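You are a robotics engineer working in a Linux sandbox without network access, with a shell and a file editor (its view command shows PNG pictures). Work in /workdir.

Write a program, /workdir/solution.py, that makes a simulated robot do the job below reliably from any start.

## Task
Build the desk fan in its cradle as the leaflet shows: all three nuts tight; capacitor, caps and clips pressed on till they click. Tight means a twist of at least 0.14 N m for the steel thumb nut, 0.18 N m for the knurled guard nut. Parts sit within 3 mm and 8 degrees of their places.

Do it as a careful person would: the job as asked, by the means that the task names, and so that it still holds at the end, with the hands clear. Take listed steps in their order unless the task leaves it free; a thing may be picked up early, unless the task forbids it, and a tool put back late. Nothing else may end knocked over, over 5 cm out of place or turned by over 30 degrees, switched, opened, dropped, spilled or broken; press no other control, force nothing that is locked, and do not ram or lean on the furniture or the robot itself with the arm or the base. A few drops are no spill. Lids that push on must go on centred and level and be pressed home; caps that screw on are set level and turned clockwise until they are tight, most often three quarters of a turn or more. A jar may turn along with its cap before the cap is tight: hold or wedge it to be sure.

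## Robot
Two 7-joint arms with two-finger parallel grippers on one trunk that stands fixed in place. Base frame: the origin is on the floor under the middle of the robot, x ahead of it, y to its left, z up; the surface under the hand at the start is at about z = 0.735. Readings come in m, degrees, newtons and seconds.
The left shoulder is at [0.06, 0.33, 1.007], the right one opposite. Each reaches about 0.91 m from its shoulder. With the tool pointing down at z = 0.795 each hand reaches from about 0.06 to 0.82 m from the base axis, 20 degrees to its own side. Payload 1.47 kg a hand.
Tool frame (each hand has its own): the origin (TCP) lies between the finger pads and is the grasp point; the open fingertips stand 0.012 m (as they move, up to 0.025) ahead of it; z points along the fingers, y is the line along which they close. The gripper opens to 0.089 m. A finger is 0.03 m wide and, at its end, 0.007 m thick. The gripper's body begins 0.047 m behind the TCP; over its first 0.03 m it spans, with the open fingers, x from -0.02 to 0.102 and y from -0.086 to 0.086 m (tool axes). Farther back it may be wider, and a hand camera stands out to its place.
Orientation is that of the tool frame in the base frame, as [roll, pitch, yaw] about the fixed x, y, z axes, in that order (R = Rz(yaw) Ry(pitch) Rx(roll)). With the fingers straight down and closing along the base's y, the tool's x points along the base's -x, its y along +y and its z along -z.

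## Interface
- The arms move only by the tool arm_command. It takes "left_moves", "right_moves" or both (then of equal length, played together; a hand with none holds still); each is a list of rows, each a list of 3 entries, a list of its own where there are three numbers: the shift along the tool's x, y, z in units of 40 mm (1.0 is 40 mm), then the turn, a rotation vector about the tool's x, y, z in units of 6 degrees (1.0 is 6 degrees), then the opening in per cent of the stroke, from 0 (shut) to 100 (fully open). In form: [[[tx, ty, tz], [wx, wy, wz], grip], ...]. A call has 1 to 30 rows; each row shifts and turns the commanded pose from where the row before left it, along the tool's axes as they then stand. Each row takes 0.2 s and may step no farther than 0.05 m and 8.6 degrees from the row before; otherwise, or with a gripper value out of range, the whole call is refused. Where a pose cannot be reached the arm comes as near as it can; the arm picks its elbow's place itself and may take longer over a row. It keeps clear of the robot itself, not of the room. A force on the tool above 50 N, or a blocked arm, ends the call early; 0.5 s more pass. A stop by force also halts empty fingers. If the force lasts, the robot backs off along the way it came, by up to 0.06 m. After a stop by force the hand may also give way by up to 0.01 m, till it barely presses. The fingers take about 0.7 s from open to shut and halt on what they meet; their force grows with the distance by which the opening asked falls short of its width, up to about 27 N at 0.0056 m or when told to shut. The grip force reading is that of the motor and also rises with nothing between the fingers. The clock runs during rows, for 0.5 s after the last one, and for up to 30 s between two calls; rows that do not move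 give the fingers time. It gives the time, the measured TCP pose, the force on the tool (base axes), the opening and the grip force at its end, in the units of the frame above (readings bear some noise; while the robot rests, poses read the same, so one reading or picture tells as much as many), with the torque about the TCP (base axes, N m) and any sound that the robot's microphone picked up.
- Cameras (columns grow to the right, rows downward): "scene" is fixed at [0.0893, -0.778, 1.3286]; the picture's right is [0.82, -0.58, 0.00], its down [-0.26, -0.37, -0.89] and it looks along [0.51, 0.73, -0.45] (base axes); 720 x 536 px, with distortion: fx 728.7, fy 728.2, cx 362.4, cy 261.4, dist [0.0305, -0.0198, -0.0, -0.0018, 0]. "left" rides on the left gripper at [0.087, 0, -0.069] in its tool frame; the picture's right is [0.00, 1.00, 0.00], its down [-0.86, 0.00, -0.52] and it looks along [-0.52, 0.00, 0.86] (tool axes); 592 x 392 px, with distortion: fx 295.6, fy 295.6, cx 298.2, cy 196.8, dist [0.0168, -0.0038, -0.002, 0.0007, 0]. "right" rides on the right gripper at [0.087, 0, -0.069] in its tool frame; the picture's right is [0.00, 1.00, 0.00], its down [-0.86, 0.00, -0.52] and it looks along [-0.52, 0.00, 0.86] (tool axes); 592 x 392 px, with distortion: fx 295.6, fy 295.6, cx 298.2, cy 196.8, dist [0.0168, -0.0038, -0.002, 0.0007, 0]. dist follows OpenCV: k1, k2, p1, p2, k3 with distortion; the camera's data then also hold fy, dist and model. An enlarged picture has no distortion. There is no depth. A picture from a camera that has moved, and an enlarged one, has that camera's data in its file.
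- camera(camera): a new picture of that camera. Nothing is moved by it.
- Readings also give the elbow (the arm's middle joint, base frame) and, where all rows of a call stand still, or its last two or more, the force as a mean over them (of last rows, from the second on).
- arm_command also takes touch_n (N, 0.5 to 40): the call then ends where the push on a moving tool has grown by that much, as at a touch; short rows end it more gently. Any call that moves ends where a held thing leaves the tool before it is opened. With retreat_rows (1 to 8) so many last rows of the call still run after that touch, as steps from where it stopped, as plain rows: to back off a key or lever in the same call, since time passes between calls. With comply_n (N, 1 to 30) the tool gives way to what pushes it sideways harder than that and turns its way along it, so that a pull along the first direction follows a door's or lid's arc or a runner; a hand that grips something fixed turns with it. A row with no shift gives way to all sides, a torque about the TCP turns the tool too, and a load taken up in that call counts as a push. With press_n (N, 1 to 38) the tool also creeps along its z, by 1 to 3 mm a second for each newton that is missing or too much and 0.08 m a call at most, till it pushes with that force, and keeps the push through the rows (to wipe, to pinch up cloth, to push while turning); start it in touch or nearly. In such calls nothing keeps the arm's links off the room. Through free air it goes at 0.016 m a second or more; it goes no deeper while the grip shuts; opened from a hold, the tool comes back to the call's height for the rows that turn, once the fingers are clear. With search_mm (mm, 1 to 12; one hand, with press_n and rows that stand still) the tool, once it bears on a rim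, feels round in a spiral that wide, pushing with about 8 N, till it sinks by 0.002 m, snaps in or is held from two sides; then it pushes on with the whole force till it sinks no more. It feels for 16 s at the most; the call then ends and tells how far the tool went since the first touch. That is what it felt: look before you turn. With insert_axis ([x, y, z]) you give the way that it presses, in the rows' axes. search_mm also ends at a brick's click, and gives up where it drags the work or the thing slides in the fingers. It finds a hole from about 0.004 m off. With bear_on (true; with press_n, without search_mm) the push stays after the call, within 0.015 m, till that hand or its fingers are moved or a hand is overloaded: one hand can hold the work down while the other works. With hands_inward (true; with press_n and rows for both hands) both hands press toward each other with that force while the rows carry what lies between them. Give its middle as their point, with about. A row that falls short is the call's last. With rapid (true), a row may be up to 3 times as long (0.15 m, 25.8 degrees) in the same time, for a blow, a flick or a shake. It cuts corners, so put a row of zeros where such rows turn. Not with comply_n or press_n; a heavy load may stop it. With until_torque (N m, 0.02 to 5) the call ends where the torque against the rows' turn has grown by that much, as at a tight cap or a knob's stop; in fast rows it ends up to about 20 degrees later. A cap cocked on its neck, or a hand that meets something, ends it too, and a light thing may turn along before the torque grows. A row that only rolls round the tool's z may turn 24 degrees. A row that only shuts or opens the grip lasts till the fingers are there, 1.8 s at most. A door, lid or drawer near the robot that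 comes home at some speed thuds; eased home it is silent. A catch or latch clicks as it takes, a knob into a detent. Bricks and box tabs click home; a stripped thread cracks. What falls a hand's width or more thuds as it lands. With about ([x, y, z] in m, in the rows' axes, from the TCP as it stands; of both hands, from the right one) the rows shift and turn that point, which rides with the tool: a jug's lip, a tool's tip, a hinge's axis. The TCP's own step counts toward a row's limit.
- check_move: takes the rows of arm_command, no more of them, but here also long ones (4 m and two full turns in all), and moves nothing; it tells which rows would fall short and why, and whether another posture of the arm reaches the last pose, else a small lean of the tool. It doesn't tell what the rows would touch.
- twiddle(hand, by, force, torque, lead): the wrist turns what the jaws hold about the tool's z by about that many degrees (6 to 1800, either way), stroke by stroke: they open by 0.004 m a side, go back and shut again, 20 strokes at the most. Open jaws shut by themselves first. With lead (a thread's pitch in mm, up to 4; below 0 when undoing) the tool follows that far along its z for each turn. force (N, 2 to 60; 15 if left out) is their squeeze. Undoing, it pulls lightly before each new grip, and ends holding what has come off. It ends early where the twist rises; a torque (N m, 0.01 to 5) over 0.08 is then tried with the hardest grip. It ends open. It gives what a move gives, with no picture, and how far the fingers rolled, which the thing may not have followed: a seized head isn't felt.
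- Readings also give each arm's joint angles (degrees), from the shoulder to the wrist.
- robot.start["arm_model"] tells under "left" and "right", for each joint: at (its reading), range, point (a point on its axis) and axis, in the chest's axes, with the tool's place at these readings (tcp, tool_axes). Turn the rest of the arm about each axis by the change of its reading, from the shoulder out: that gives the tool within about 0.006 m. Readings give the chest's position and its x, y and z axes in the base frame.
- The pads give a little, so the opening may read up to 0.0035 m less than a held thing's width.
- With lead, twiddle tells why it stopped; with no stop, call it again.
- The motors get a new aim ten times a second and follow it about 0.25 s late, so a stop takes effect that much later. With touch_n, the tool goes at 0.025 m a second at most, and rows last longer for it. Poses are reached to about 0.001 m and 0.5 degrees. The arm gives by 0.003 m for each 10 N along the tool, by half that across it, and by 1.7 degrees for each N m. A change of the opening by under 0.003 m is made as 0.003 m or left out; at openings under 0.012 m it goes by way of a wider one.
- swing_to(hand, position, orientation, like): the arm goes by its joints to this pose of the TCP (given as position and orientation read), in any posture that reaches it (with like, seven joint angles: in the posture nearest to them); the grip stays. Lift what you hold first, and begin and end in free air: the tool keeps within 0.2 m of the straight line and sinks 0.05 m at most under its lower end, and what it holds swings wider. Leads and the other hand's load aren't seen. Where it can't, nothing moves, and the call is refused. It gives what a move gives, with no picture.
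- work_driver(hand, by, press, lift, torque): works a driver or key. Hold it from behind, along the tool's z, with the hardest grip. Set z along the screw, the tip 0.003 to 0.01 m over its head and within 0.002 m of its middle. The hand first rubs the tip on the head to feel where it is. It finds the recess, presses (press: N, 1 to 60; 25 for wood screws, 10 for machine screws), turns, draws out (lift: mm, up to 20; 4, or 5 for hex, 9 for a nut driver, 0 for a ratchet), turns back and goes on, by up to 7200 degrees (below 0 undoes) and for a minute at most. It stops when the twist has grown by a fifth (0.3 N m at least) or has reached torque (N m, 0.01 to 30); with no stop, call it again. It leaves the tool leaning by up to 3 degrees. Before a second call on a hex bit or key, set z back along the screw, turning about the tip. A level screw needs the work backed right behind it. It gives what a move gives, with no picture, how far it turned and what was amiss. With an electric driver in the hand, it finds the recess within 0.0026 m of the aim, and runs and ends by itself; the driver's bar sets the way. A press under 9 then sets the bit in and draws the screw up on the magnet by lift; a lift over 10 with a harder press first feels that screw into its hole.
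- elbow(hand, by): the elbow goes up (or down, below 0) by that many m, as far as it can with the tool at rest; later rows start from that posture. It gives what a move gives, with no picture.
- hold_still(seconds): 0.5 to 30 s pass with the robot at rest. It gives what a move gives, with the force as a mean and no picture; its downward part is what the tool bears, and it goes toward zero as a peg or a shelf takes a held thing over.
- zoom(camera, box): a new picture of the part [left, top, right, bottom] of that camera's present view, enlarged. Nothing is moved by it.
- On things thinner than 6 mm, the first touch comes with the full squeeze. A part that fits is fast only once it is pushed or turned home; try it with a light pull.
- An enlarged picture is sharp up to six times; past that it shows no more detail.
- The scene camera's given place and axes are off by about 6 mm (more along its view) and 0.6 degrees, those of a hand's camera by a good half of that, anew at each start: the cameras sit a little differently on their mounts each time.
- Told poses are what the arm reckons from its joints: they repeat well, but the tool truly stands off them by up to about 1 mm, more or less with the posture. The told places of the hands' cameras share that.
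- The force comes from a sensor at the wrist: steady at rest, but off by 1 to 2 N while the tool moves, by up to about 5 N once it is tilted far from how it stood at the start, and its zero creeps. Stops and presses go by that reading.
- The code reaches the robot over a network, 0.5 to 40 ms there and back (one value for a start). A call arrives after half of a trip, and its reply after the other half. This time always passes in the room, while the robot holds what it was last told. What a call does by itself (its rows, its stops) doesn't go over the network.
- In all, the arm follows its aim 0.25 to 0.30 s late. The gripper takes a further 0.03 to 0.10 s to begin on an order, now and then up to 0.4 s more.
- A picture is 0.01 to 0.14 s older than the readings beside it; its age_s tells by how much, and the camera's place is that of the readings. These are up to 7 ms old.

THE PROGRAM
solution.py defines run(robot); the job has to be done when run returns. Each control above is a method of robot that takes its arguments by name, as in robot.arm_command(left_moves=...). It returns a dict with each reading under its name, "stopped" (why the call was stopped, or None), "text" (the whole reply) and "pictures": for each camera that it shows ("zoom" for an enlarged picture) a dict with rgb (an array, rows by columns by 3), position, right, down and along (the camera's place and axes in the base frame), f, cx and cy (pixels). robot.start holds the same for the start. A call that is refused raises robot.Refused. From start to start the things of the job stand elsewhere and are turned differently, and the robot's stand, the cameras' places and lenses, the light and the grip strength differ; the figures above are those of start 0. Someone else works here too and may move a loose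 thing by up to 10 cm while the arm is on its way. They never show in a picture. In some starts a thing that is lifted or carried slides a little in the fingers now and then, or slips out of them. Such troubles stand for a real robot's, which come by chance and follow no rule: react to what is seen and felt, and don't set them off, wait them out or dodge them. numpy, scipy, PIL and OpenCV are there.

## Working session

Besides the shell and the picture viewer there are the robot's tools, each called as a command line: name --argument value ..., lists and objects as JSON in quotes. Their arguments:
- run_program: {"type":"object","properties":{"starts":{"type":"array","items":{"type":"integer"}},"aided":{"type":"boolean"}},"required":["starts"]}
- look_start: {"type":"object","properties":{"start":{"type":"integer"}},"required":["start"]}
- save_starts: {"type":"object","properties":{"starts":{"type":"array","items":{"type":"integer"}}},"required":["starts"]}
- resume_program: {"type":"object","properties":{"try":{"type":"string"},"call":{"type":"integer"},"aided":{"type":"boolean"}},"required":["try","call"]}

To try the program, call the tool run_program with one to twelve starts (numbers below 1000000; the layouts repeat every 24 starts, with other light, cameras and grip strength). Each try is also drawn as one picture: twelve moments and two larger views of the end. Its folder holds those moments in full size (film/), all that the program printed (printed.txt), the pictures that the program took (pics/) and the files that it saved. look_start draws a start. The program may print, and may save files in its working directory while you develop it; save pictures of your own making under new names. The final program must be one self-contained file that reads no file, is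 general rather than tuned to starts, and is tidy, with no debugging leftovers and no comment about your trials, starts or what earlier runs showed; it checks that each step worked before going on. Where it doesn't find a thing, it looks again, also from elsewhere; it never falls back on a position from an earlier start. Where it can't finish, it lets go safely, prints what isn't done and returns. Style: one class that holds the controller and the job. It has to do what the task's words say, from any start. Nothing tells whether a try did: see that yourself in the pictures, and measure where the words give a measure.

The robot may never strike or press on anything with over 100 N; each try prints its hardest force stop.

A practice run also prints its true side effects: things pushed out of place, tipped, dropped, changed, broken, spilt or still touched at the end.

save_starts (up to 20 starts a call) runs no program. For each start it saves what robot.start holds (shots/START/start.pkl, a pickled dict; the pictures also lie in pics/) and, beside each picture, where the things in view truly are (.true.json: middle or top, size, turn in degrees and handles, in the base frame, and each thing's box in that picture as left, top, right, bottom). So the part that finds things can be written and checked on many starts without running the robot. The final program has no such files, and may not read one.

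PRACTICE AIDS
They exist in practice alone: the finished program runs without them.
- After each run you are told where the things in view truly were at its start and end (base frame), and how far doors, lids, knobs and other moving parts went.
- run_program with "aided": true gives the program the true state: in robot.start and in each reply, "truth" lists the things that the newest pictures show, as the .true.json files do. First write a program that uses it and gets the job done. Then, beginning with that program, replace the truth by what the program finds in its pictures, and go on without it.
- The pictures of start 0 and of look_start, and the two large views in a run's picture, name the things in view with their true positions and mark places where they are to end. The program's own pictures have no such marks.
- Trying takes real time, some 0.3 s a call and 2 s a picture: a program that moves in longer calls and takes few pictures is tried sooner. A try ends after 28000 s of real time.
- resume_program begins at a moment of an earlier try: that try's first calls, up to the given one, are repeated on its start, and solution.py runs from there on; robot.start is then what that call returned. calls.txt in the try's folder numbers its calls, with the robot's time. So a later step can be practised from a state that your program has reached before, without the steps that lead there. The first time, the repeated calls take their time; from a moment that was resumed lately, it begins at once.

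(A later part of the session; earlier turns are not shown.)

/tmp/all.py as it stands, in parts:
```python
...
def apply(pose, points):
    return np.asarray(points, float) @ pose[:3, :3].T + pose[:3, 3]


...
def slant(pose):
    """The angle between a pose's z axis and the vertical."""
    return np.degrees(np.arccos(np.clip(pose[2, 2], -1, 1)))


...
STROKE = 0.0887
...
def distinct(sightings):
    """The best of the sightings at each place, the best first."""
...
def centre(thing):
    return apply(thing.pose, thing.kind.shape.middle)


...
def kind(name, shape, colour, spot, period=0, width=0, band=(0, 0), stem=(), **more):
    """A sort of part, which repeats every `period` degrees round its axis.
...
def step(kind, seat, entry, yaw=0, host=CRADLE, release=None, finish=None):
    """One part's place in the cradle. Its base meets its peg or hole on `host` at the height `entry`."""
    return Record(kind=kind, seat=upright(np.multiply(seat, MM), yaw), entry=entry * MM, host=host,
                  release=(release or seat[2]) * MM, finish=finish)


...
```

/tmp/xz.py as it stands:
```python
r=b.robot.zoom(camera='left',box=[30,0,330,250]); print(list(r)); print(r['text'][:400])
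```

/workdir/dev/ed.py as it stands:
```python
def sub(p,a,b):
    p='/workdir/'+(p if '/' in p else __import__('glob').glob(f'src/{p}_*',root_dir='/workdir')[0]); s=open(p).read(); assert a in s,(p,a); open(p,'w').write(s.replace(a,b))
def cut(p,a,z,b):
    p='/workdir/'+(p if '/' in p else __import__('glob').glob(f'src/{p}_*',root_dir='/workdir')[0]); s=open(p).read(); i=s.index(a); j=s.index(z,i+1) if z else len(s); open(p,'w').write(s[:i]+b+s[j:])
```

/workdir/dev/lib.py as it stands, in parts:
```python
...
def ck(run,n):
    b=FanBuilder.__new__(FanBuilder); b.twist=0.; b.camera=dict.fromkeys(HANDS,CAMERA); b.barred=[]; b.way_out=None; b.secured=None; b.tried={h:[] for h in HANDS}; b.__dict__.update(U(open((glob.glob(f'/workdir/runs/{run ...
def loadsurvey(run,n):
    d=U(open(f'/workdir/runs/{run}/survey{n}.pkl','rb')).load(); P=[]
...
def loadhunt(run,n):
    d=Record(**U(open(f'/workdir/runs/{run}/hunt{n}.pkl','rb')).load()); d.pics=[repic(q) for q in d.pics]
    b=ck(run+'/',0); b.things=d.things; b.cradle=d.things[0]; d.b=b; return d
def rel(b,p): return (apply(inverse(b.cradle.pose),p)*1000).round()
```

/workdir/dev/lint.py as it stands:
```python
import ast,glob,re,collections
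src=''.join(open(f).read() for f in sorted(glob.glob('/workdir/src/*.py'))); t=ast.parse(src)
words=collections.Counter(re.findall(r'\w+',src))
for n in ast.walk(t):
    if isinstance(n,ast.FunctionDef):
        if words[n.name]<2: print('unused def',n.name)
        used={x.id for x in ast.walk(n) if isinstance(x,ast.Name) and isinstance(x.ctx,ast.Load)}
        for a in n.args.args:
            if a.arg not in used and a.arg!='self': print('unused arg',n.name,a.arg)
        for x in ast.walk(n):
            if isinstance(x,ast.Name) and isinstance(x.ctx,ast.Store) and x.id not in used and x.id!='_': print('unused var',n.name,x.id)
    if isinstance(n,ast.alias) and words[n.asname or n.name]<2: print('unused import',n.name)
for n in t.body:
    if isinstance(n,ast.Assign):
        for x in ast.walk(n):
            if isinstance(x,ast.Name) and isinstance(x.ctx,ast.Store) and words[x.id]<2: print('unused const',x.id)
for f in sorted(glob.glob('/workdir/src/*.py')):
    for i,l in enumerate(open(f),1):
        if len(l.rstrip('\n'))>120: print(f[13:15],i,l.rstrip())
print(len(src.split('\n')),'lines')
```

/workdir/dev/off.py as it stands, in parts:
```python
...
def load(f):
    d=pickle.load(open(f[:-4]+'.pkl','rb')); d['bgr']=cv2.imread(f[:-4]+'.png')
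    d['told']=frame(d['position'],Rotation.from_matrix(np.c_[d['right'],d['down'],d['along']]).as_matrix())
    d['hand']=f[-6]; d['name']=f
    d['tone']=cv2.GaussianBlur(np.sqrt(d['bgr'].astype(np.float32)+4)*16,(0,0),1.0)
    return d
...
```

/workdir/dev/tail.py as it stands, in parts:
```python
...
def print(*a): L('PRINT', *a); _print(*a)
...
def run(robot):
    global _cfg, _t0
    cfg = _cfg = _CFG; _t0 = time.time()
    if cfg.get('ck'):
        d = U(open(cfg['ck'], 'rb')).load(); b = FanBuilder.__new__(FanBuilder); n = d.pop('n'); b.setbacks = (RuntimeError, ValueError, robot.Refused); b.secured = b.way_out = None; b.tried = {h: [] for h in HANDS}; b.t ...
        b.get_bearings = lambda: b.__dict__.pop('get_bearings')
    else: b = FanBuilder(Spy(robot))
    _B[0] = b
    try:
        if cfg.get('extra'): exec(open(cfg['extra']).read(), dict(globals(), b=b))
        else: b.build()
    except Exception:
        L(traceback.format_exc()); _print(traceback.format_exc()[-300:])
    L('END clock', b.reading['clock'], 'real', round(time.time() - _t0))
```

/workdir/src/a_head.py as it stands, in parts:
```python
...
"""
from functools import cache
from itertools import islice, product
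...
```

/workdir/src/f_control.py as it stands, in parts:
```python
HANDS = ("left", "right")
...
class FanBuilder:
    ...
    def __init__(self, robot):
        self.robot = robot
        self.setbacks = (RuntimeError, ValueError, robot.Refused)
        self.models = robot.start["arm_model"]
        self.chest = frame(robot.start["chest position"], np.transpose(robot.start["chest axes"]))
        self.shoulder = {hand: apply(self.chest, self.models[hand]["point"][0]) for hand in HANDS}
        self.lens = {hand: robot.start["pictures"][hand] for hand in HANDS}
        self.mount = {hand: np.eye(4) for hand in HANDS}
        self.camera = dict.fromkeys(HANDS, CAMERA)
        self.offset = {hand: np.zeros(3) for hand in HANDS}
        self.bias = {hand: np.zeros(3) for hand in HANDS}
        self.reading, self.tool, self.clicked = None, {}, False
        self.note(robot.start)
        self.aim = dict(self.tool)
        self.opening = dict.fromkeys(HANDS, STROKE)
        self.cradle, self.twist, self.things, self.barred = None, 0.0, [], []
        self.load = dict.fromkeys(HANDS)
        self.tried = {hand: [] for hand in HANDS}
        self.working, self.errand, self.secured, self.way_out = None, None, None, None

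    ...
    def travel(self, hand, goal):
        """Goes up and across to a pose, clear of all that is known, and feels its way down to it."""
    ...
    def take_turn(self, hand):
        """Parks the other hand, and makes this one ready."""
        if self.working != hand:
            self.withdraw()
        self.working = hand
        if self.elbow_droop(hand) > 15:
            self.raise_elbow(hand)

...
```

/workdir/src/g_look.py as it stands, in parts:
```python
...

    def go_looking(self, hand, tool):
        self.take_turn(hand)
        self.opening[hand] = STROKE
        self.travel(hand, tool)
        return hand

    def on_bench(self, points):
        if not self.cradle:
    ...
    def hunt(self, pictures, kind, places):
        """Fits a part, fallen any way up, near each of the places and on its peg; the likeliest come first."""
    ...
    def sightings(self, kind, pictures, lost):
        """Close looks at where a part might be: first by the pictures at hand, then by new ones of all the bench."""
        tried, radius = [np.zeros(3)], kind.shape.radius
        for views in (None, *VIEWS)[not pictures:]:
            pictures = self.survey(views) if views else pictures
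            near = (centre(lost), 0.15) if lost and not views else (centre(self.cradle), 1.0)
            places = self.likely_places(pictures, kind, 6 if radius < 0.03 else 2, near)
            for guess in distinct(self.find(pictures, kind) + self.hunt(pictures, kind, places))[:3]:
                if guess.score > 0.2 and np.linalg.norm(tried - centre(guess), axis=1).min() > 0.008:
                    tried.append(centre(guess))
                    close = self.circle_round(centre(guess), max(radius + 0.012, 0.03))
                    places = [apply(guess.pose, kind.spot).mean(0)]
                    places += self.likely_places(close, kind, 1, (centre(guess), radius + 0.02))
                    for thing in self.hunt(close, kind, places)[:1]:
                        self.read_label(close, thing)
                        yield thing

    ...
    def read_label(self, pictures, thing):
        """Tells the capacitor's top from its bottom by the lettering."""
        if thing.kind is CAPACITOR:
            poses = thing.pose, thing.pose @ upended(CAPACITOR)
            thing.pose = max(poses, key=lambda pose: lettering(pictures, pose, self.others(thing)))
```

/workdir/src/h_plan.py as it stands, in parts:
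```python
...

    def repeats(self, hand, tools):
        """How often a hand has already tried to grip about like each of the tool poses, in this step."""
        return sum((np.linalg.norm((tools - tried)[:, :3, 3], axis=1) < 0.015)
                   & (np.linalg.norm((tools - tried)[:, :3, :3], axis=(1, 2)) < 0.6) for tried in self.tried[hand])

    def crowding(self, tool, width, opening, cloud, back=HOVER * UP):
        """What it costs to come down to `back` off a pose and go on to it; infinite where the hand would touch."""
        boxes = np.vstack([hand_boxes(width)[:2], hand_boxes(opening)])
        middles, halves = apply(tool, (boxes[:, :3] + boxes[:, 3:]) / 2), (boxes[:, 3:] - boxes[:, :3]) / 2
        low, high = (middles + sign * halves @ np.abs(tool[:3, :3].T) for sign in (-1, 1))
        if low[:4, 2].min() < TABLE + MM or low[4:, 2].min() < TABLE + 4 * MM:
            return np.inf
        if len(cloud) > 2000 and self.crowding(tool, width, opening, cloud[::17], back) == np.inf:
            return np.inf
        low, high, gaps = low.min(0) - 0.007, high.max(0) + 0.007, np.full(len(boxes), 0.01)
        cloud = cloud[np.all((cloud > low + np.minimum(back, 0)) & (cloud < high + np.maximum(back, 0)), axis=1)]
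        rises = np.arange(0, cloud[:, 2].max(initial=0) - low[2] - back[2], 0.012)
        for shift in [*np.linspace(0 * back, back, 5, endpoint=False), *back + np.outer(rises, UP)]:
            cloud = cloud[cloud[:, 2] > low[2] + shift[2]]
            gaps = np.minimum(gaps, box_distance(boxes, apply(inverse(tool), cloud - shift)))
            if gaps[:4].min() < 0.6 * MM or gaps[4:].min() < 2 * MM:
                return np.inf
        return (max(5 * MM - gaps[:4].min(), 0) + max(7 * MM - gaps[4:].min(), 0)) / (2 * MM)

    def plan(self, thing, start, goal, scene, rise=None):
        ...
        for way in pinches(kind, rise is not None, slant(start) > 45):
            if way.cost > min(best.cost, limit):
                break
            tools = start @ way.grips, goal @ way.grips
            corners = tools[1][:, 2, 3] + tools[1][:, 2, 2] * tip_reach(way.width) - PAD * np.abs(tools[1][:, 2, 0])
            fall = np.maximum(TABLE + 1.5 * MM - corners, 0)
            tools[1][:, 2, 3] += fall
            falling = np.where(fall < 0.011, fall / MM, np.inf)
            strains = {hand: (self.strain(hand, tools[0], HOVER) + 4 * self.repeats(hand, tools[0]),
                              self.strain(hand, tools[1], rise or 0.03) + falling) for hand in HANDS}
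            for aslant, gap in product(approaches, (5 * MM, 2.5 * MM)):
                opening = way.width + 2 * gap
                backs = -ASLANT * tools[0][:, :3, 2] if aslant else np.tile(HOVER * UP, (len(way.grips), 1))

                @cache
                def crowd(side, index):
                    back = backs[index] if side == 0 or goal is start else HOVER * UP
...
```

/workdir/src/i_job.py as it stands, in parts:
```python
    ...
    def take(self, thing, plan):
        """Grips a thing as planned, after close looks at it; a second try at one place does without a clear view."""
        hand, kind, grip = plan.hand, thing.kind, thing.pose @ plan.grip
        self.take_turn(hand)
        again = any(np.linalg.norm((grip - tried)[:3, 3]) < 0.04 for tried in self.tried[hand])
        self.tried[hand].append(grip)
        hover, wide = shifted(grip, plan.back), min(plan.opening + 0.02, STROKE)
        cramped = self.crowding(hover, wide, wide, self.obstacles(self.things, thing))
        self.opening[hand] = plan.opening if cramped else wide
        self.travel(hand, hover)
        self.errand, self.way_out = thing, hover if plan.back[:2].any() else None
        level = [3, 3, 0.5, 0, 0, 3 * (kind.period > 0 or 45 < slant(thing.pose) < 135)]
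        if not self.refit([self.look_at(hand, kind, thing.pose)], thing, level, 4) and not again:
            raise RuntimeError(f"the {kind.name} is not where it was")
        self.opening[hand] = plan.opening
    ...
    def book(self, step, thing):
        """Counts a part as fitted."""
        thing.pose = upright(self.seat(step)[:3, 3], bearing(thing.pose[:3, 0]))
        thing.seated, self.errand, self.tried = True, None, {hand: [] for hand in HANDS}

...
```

```bash
cd /workdir; cat src/e_vision.py
```

```text
# ---------------------------------------------------------------- seeing

MARGIN = 250
SIGHT = 0.55
FINGER_TINT = np.array([1.04, 1.0, 0.86])


def camera_pose(shot):
    return frame(shot["position"], Rotation.from_matrix(np.c_[shot["right"], shot["down"], shot["along"]]).as_matrix())


def white_balance(shot):
    """The gains that give the black fingers, at the foot of a hand camera's picture, their tint in plain light."""
    pixels = np.asarray(shot["rgb"], np.float32)[200:].reshape(-1, 3)
    tint = pixels[pixels.max(1) < 70].sum(0) + 1
    return np.clip(FINGER_TINT * tint[1] / tint, 0.85, 1.18).astype(np.float32)


def develop(shot, hand, tool, width, gains):
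    """A picture with what is needed to measure in it; `told` is its camera's pose before calibration."""
    rgb, told = np.minimum(np.asarray(shot["rgb"], np.float32) * gains, 255), camera_pose(shot)
    return Record(hand=hand, tool=tool, fingers=finger_shape(width), told=told, pose=told, rgb=rgb,
                  focal=shot["f"], centre=np.array([shot["cx"], shot["cy"]]), size=np.array(rgb.shape[1::-1]),
                  tone=cv2.GaussianBlur(16 * np.sqrt(rgb + 4), (0, 0), 1.0), slopes=None, masks={})


def project(picture, points):
    local = apply(inverse(picture.pose), points)
    return local[..., :2] / np.maximum(local[..., 2:], 1e-6) * picture.focal + picture.centre


def unproject(picture, pixel, height):
    """The point at a height that a pixel shows."""
    eye, ray = picture.pose[:3, 3], picture.pose[:3, :3] @ np.r_[(pixel - picture.centre) / picture.focal, 1]
    return eye + ray * (height - eye[2]) / min(ray[2], -0.05)


def scale(picture, point):
    """Pixels for each mm at a point."""
    return picture.focal * MM / max(apply(inverse(picture.pose), point)[2], 0.03)


def in_view(picture, points, others=(), border=3):
    """Which points lie in the picture and are hidden neither by the fingers nor by the other things."""
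    pixels = project(picture, points)
    seen = np.all((pixels > border) & (pixels < picture.size - 1 - border), axis=1)
    for shape, pose in [(picture.fingers, picture.tool)] + [(other.kind.shape, other.pose) for other in others]:
        back = inverse(pose)
        seen[seen] = ~hidden(shape, apply(back, points[seen]), apply(back, picture.pose[:3, 3]))
    return seen


def outline(picture, shape, pose, others=(), clip=True, thin=1):
    """The visible edge points of a shape, their pixels and the normals there."""
    points, tangents = edges(shape, apply(inverse(pose), picture.pose[:3, 3]), thin)
    points, tangents = apply(pose, points), tangents @ pose[:3, :3].T
    pixels = project(picture, points)
    along = project(picture, points + MM * tangents) - pixels
    length = np.linalg.norm(along, axis=1)
    keep = length > 0.25 * scale(picture, pose[:3, 3])
    if clip:
        keep &= in_view(picture, points, others)
    return points[keep], pixels[keep], along[keep, ::-1] * [1, -1] / length[keep, None]


def sample(image, pixels):
    pixels = np.asarray(pixels, np.float32)
    return cv2.remap(image, pixels[..., 0], pixels[..., 1], cv2.INTER_LINEAR, borderMode=cv2.BORDER_REPLICATE)


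def nearest_edges(picture, pixels, normals, spread):
    """For each pixel, how far along its normal the likeliest edge lies, and a weight from 0 to 1."""
    steps = np.arange(-int(2.5 * spread) - 3, int(2.5 * spread) + 4)
    line = pixels[:, None] + steps[:, None] * normals[:, None]
    tone = sum(sample(picture.tone, line + side * normals[:, None, ::-1] * [1, -1]) for side in (-1.5, 0, 1.5)) / 3
    slope = np.linalg.norm(tone[:, 2:] - tone[:, :-2], axis=2) / 2
    before, here, after = slope[:, :-2], slope[:, 1:-1], slope[:, 2:]
    offset = steps[2:-2] + np.clip((before - after) / np.minimum(before - 2 * here + after, -1e-6) / 2, -0.5, 0.5)
    weight = (here >= before) * (here > after) * (here > 2) * here / (here + 8) * np.exp(-(offset / spread) ** 2 / 2)
    best = np.arange(len(pixels)), weight.argmax(1)
    return offset[best], weight[best]


def edge_equations(picture, shape, pose, spread, others, pivot):
    """Weighted misses of a shape's edges (mm) and their slopes by the shape's and by the camera's pose."""
    points, pixels, normals = outline(picture, shape, pose, others)
    if len(points) < 5:
        return np.zeros(0), np.zeros((0, 12)), np.zeros(0)
    magnify = scale(picture, pivot)
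    offset, weight = nearest_edges(picture, pixels, normals, max(spread * magnify, 0.9))
    local = apply(inverse(picture.pose), points)
    by_local = np.c_[normals, -np.sum(normals * local[:, :2], axis=1) / local[:, 2]] * picture.focal / local[:, 2:]
    by_point = by_local @ picture.pose[:3, :3].T
    slopes = np.c_[by_point * MM, np.radians(np.cross(points - pivot, by_point)),
                   -by_local * MM, -np.radians(np.cross(local, by_local))]
    trust = np.sqrt(weight) / np.hypot(1.5, 0.8 * magnify)
    return offset * trust, slopes * trust[:, None], weight


def fit(pictures, shape, pose, freedom, reach=3.0, others=(), axes=np.eye(3), pivot=None, mount_freedom=None):
    """Moves a shape till its edges lie on those in the pictures, which may start `reach` mm off.

    `freedom` is how far it may shift (mm) and turn (degrees) along `axes`. With `mount_freedom` the pictures'
    camera may shift and turn on its mount too. Returns the pose and how well the edges are borne out (0 to 1).
    """
    sigma = np.r_[freedom, np.zeros(6) if mount_freedom is None else mount_freedom] + 1e-4
    pivot = apply(pose, shape.middle) if pivot is None else pivot
    start, total, support = pose, np.zeros(12), 0.0
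    mount = inverse(pictures[0].told) @ pictures[0].pose
    for spread in [*np.geomspace(reach, 0.35, int(4 + 2.5 * np.log(reach / 0.35))), 0.35]:
        parts = [edge_equations(picture, shape, pose, spread, others, pivot + axes @ total[:3] * MM)
                 for picture in pictures]
        misses, slopes, weights = (np.concatenate(column) for column in zip(*parts))
        support = weights.sum() / (len(weights) + 10)
        slopes[:, :3], slopes[:, 3:6] = slopes[:, :3] @ axes, slopes[:, 3:6] @ axes
        total += np.linalg.solve(slopes.T @ slopes + np.diag(sigma ** -2), slopes.T @ misses - total / sigma ** 2)
        pose = shifted(turned(start, axes @ total[3:6], pivot), axes @ total[:3] * MM)
        if mount_freedom is not None:
            for picture in pictures:
                picture.pose = picture.told @ mount @ frame(total[6:9] * MM, turn(total[9:]))
    return pose, support


def best_fit(pictures, shape, poses, *limits, **options):
    """The best of the fits from several poses; the others have to beat the first one clearly."""
    first, *rest = (fit(pictures, shape, pose, *limits, **options) for pose in poses)
    return max([first] + [result for result in rest if result[1] > first[1] + 0.04], key=lambda result: result[1])


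def colour_mask(picture, colour):
    if colour not in picture.masks:
        hsv = cv2.cvtColor(cv2.GaussianBlur(picture.rgb, (0, 0), 0.7) / 256, cv2.COLOR_RGB2HSV)
        hue, saturation, value = cv2.split(hsv)
        (hue0, hue1), (saturation0, saturation1), (value0, value1) = COLOURS[colour]
        mask = (((hue - hue0) % 360 <= hue1 - hue0) & (value >= value0) & (value <= value1)
                & (saturation >= saturation0) & (saturation * np.minimum(2 * value, 1) <= saturation1))
        mat = (hue > 80) & (hue < 165) & (saturation > 0.085) & (value > 0.22) & (colour != "green")
        picture.masks[colour] = (mask & ~mat).astype(np.uint8)
    return picture.masks[colour]


def colour_share(pictures, kind, pose, others=()):
    """How much of what is seen of a part has the part's colour."""
    spot, right, count = apply(pose, kind.trace), 0.0, 0
    for picture in pictures:
        seen = in_view(picture, spot, others)
        right += sample(colour_mask(picture, kind.colour), project(picture, spot)[None])[0, seen].sum()
        count += seen.sum()
    return right / max(count, 4)


def slope_maps(picture):
    """How strongly an edge with each of twelve normals shows at each pixel."""
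    if picture.slopes is None:
        dx, dy = (cv2.Sobel(picture.tone, -1, *order, scale=1 / 8) for order in ((1, 0), (0, 1)))
        slopes = np.array([np.linalg.norm(dx * np.cos(angle) + dy * np.sin(angle), axis=2)
                           for angle in np.arange(12) * np.pi / 12], np.float32)
        slopes = np.maximum(slopes - np.roll(slopes, 6, 0) - 1, 0)
        picture.slopes = np.pad((255 * slopes / (slopes + 8)).astype(np.uint8), [(0, 0)] + [(MARGIN, MARGIN + 1)] * 2)
    return picture.slopes


def foreground(picture, window):
    """Where the picture differs from what surrounds it in a window of so many pixels."""
    half = int(window / 8)
    if half not in picture.masks:
        small = cv2.resize(picture.tone, None, fx=0.25, fy=0.25, interpolation=cv2.INTER_AREA).astype(np.uint8)
        ground = cv2.resize(cv2.medianBlur(small, 2 * half + 1), picture.size.tolist())
        picture.masks[half] = np.linalg.norm(picture.tone - ground, axis=2) > 14
    return picture.masks[half]


def colour_patches(picture, kind, rest):
    """Groups of pixels on which the middle of a resting part's spot might lie."""
    spot = apply(rest, kind.spot)
    magnify = scale(picture, unproject(picture, picture.size / 2, spot[:, 2].mean()))
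    radii = np.linalg.norm((spot - spot.mean(0))[:, :2], axis=1) / MM * magnify
    half = int(radii.max()) + 2
    out = np.hypot(*np.mgrid[-half:half + 1, -half:half + 1])
    kernel = sum(np.abs(out - radius) < 0.8 for radius in radii).astype(np.float32)
    mask = colour_mask(picture, kind.colour) * foreground(picture, 96 * magnify)
    likely = cv2.filter2D(mask, cv2.CV_32F, kernel / kernel.sum()) > (0.7 if abs(rest[2, 2]) > 0.99 else 0.55)
    labels = cv2.connectedComponents(cv2.dilate(likely.astype(np.uint8), np.ones((5, 5))))[1]
    stride = max(1, round(1.3 * magnify))
    pixels = np.argwhere(labels[::stride, ::stride])[:, ::-1] * stride
    keys = labels[pixels[:, 1], pixels[:, 0]]
    for key in np.unique(keys):
        patch = pixels[keys == key]
        tiles = (patch - patch.min(0)) // int(50 * magnify) @ [1, 1000]
        yield from (patch[tiles == tile] for tile in np.unique(tiles))


def edge_scores(picture, maps, shape, pose, anchor, patch):
    """How well a shape's edges are borne out when its image is moved from the anchor to each pixel of the patch."""
    _, pixels, normals = outline(picture, shape, pose, clip=False, thin=1 + len(shape.points) // 250)
    bins = np.round(np.arctan2(normals[:, 1], normals[:, 0]) * 12 / np.pi).astype(int) % 12
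    at = np.clip(np.round(pixels - anchor).astype(int), -MARGIN, MARGIN) + MARGIN
    offsets = np.ravel_multi_index((bins, at[:, 1], at[:, 0]), maps.shape)
    return maps.ravel()[(patch @ [1, maps.shape[2]])[:, None] + offsets].sum(1) / (255 * max(len(offsets), 1))


def best_match(picture, kind, rest, patch, yaws):
    """The score and pose of a resting part whose spot lies in the patch, over all of the yaws."""
    middle, anchor = apply(rest, kind.spot).mean(0), patch.mean(0)
    place, best = unproject(picture, anchor, middle[2]), (-1,)
    for yaw in yaws:
        pose = shifted(turned(rest, yaw * UP, middle), place - middle)
        scores = edge_scores(picture, slope_maps(picture), kind.shape, pose, anchor, patch)
        if scores.max() > best[0]:
            best = scores.max(), shifted(pose, unproject(picture, patch[scores.argmax()], middle[2]) - place)
    return best


def best_seeds(pictures, kind, seeds, offsets, slack):
    """Each seed pose moved by the offset that suits all of the pictures best, give or take `slack`; the best first."""
    middle = apply(seeds[0], kind.spot).mean(0)
    edge, colour = np.zeros((2, len(seeds), len(offsets)))
    for picture in pictures:
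        window = np.ones((int(2 * slack / MM * scale(picture, middle)) | 1,) * 2)
        maps = np.array([cv2.dilate(plane, window) for plane in slope_maps(picture)])
        anchor = project(picture, middle)
        patch = np.clip(project(picture, middle + offsets).round(), 0, picture.size - 1).astype(int)
        for row, seed in enumerate(seeds):
            edge[row] += edge_scores(picture, maps, kind.shape, seed, anchor, patch)
            trace = project(picture, apply(seed, kind.trace)) - anchor
            colour[row] += sample(colour_mask(picture, kind.colour), patch[:, None] + trace).mean(1)
    scores = edge * (len(pictures) + colour)
    return [shifted(seeds[row], offsets[scores[row].argmax()]) for row in np.argsort(-scores.max(1))]


def search(picture, kind, rest, allowed, most=4):
    """Poses in which a part, resting like `rest` and turned any way, fits the picture; the best come first."""
    height = apply(rest, kind.spot)[:, 2].mean()
    period = max(kind.period, 1) if abs(rest[2, 2]) > 0.99 else 360
    patches = [patch for patch in colour_patches(picture, kind, rest)
               if allowed(unproject(picture, patch.mean(0), height))]
    rough = sorted(((*best_match(picture, kind, rest, patch, np.arange(0, period, 15)), patch) for patch in patches),
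                   key=lambda match: -match[0])[:most]
    yaws = np.arange(0, period, np.degrees(min(3 * MM / kind.shape.radius, 0.25)))
    fine = [best_match(picture, kind, rest, patch, yaws) for score, _, patch in rough if score > 0.1]
    return [pose for score, pose in sorted(fine, key=lambda match: -match[0]) if score > 0.15]


def likeness(picture, kind, pose, others):
    """A resting part fitted to a picture: its pose, how well edges and colour agree, and how fully it is seen."""
    pose, support = fit([picture], kind.shape, pose, [3, 3, 0.7, 0, 0, 3], 2, others)
    seen = len(outline(picture, kind.shape, pose, others)[0]) / len(outline(picture, kind.shape, pose, clip=False)[0])
    return pose, support * colour_share([picture], kind, pose, others), min(seen / 0.8, 1)


def agreement(pictures, thing, others):
    """How well a thing agrees with all of the pictures that should show it; its old score counts as one."""
    spot = apply(thing.pose, thing.kind.spot)
    views = [likeness(picture, thing.kind, thing.pose, others)[1:] for picture in pictures
             if in_view(picture, spot, others).mean() > 0.6]
    return (thing.score / 2 + sum(score * seen for score, seen in views)) / (0.5 + sum(seen for _, seen in views))


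def colour_votes(pictures, kind, points, known):
    """How much stands out round each of the points, in a part's colour above all; less where known things are."""
    skins = np.vstack([apply(thing.pose, skin[skin[:, 2] > BOARD[5] + MM] if thing.kind is CRADLE else skin)
                       for thing in known for skin in [thing.kind.shape.skin]])
    total, count = np.zeros(len(points)), np.full(len(points), 0.7)
    for picture in pictures:
        magnify = scale(picture, unproject(picture, picture.size / 2, skins[:, 2].min()))
        across = magnify * min(kind.shape.radius, 0.03) / MM
        cover = np.zeros(picture.size[::-1], np.float32)
        cover[pixel_index(picture, skins[in_view(picture, skins)])] = 0.65
        weight = 1 - cv2.dilate(cover, np.ones((int(5 * magnify) | 1,) * 2))
        share = (0.3 + 0.7 * colour_mask(picture, kind.colour)) * foreground(picture, 5 * across) * weight
        share = cv2.blur(share, (int(1.2 * across) | 1,) * 2)
        seen = in_view(picture, points) & (np.linalg.norm(points - picture.pose[:3, 3], axis=1) < SIGHT)
        total[seen] += share[pixel_index(picture, points[seen])]
        count += seen
    return total / count


def pixel_index(picture, points):
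    return tuple(np.round(project(picture, points)).astype(int).T[::-1])


def merit(pictures, kind, pose, support, others):
    """How sure it is that a fitted part is there; 0.3 is doubtful and 0.45 is sure."""
    views = min(0.4 + 0.2 * len(pictures), 1)
    return views * support / kind.clarity * (0.7 + 0.3 * colour_share(pictures, kind, pose, others))


def lettering(pictures, pose, others):
    """How much more than a blank face the capacitor's top face shows, or zero where it is not seen."""
    face, contrasts = apply(pose, crate(-11, 11, -1.5, 1.5, 26, 26, 0.5) * MM), []
    for picture in pictures:
        sight = picture.pose[:3, 3] - face.mean(0)
        if sight @ pose[:3, 2] > 0.25 * np.linalg.norm(sight) and in_view(picture, face, others).all():
            tone = sample(picture.tone, project(picture, face)[None])[0].mean(1)
            contrasts.append(np.percentile(tone, 90) - np.percentile(tone, 20))
    return np.median(contrasts) - 12 if contrasts else 0.0
```

```bash
cd /workdir; cat > /tmp/h.py <<'E'
exec(open('/workdir/dev/lib.py').read())
d=loadhunt('033_start77',7); b=d.b
print([rel(b,p) for p in d.places])
r=b.hunt(d.pics,d.kind,d.places); print([(round(t.score,2),rel(b,centre(t)),round(slant(t.pose))) for t in r])
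r=b.hunt(d.pics,d.kind,[apply(r[0].pose,d.kind.spot).mean(0)]); print([(round(t.score,2),rel(b,centre(t)),round(slant(t.pose))) for t in r])
r=b.hunt(d.pics,d.kind,[centre(r[0])]); print([(round(t.score,2),rel(b,centre(t)),round(slant(t.pose))) for t in r])
for n in (4,6,10,14):
    d=loadhunt('033_start77',n); print(n,[rel(d.b,p).tolist() for p in d.places])
d=loadhunt('033_start77',15); print([rel(d.b,p) for p in d.places])
E
OMP_NUM_THREADS=1 python3 /tmp/h.py
```

```text
[array([ 0., -1., 32.]), array([-7., 27.,  8.])]
[(np.float64(0.27), array([-10.,  33.,  23.]), 90), (np.float64(0.21), array([-0.,  0., 26.]), 10), (np.float64(-0.25), array([-6., 28., 12.]), 37)]
[(np.float64(0.54), array([-11.,  33.,  25.]), 36), (np.float64(0.21), array([-0.,  0., 26.]), 10)]
[(np.float64(0.54), array([-11.,  33.,  25.]), 36), (np.float64(0.21), array([-0.,  0., 26.]), 10)]
4 [[65.0, 39.0, 8.0], [-64.0, 42.0, 8.0], [65.0, 27.0, 11.0], [-64.0, 60.0, 5.0], [65.0, -33.0, 11.0], [65.0, 15.0, 11.0]]
6 [[65.0, 18.0, 11.0], [65.0, 30.0, 11.0], [389.0, -45.0, 5.0], [383.0, -237.0, 5.0], [389.0, -117.0, 5.0], [386.0, -204.0, 5.0]]
10 [[-388.0, -9.0, 5.0], [-388.0, 27.0, 5.0], [-388.0, 3.0, 5.0], [-388.0, 60.0, 5.0], [-388.0, 39.0, 8.0], [-64.0, -12.0, 11.0]]
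14 [[65.0, 15.0, 11.0], [65.0, 42.0, 8.0], [389.0, -45.0, 5.0], [389.0, -117.0, 5.0], [65.0, 30.0, 11.0], [383.0, -237.0, 5.0]]
[array([ 0., -1., 32.]), array([-19.,  21.,  32.])]
```

```bash
cd /workdir; cat > /tmp/e.py <<'E'
exec(open('dev/ed.py').read())
sub('g','''                    for thing in self.hunt(close, kind, places)[:1]:
                        self.read_label(close, thing)
''','''                    found = self.hunt(close, kind, places)[:1]
                    found += self.hunt(close, kind, [apply(thing.pose, kind.spot).mean(0) for thing in found])
                    for thing in distinct(found)[:1]:
                        self.read_label(close, thing)
''')
sub('g','''    def go_looking(self, hand, tool):
        self.take_turn(hand)
        self.opening[hand] = STROKE
        self.travel(hand, tool)
''','''    def go_looking(self, hand, tool):
        """Takes a hand to a viewpoint, or as near to it as it gets."""
        self.take_turn(hand)
        self.opening[hand] = STROKE
        with suppress(RuntimeError):
            self.travel(hand, tool)
''')
sub('a','from functools import cache','from contextlib import suppress\nfrom functools import cache')
sub('f','''        self.cradle, self.twist, self.things, self.barred = None, 0.0, [], []
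        self.load = dict.fromkeys(HANDS)
        self.tried = {hand: [] for hand in HANDS}
''','''        self.cradle, self.twist, self.things, self.barred, self.tried = None, 0.0, [], [], []
        self.load = dict.fromkeys(HANDS)
''')
cut('h','    def repeats(','    def crowding','''    def earlier_grips(self, hand, kind):
        """The tool poses at which a hand has tried to grip a kind of part in this step."""
        return [tried.grip for tried in self.tried if tried.hand == hand and tried.kind is kind]

    def repeats(self, hand, kind, tools):
        """How often a grip about like each of the tool poses has been tried already."""
        return sum((np.linalg.norm((tools - grip)[:, :3, 3], axis=1) < 0.015)
                   & (np.linalg.norm((tools - grip)[:, :3, :3], axis=(1, 2)) < 0.6)
                   for grip in self.earlier_grips(hand, kind))

''')
sub('h','self.repeats(hand, tools[0])','self.repeats(hand, kind, tools[0])')
sub('i','''        again = any(np.linalg.norm((grip - tried)[:3, 3]) < 0.04 for tried in self.tried[hand])
        self.tried[hand].append(grip)
''','''        again = any(np.linalg.norm((grip - earlier)[:3, 3]) < 0.04 for earlier in self.earlier_grips(hand, kind))
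        self.tried.append(Record(hand=hand, kind=kind, grip=grip))
''')
sub('i','True, None, {hand: [] for hand in HANDS}','True, None, []')
sub('dev/lib.py','b.tried={h:[] for h in HANDS}; ','')
sub('dev/lib.py',"'rb')).load()); return b\ndef loadsurvey","'rb')).load()); b.tried=[]; return b\ndef loadsurvey")
sub('dev/tail.py','b.tried = {h: [] for h in HANDS}; ','')
sub('dev/tail.py','b.__dict__.update(d); ','b.__dict__.update(d); b.tried = []; ')
E
python3 /tmp/e.py; python3 dev/lint.py; grep -n "tried" src/*.py; cat dev/pl.py
```

```text
unused def run
unused def __init__
1921 lines
src/f_control.py:27:        self.cradle, self.twist, self.things, self.barred, self.tried = None, 0.0, [], [], []
src/g_look.py:153:        tried, radius = [np.zeros(3)], kind.shape.radius
src/g_look.py:159:                if guess.score > 0.2 and np.linalg.norm(tried - centre(guess), axis=1).min() > 0.008:
src/g_look.py:160:                    tried.append(centre(guess))
src/h_plan.py:15:        """The tool poses at which a hand has tried to grip a kind of part in this step."""
src/h_plan.py:16:        return [tried.grip for tried in self.tried if tried.hand == hand and tried.kind is kind]
src/h_plan.py:19:        """How often a grip about like each of the tool poses has been tried already."""
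src/i_job.py:25:        self.tried.append(Record(hand=hand, kind=kind, grip=grip))
src/i_job.py:292:        thing.seated, self.errand, self.tried = True, None, []
exec(open('/workdir/dev/lib.py').read())
def dry(b,name):
    t0=time.time(); out=[]
    def take(thing,plan): b.errand=thing; b.working=plan.hand; b.p=plan
    def set_down(hand,goal,opening):
        t=b.errand; out.append(f'<{t.kind.name[:9]} {hand[0]}{b.p.way.tilt} {slant(t.pose):.0f}>{slant(goal):.0f}>'); t.pose=goal
    b.take,b.set_down=take,set_down; b.refit=lambda *a:True; b.look_at=lambda *a:None
    for st in JOB:
        for _ in range(3):
            b.lay_out(); th=b.part_for(st,b.things)
            if th is None: out.append('MISSING '+st.kind.name); b.things.append(Record(kind=st.kind,pose=b.cradle.pose@st.seat,seated=True)); break
            p=b.plan_step(st,th,th.pose,b.things)
            if p: break
            try:
                if not th.ready: out.append('room:'); b.make_room(st,th)
            except RuntimeError: break
            th.ready=False
        if th is None: continue
        out.append(f'{p.hand[0]}{p.way.tilt}/{p.cost:.0f}' if p else 'FAIL '+st.kind.name); th.pose,th.seated=b.cradle.pose@st.seat,True
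        if p: b.working=p.hand
    print(name,f'{time.time()-t0:.0f}s',' '.join(out),flush=True)
for a in sys.argv[1:]:
    if '_' in a: b=ck(a+'/../'+a,0) if 0 else ck(a+'/',0)
    else: b=fake(int(a))
    b.lift=lambda h:None
    for t in b.things: t.ready=False
    dry(b,a)
```

```bash
cd /workdir; dev/mk; tail -c 60 solution.py; rm -rf /tmp/src_037; cp -r src /tmp/src_037
```

```text
ading['clock'], 'real', round(time.time() - _t0))
_CFG = {}
```

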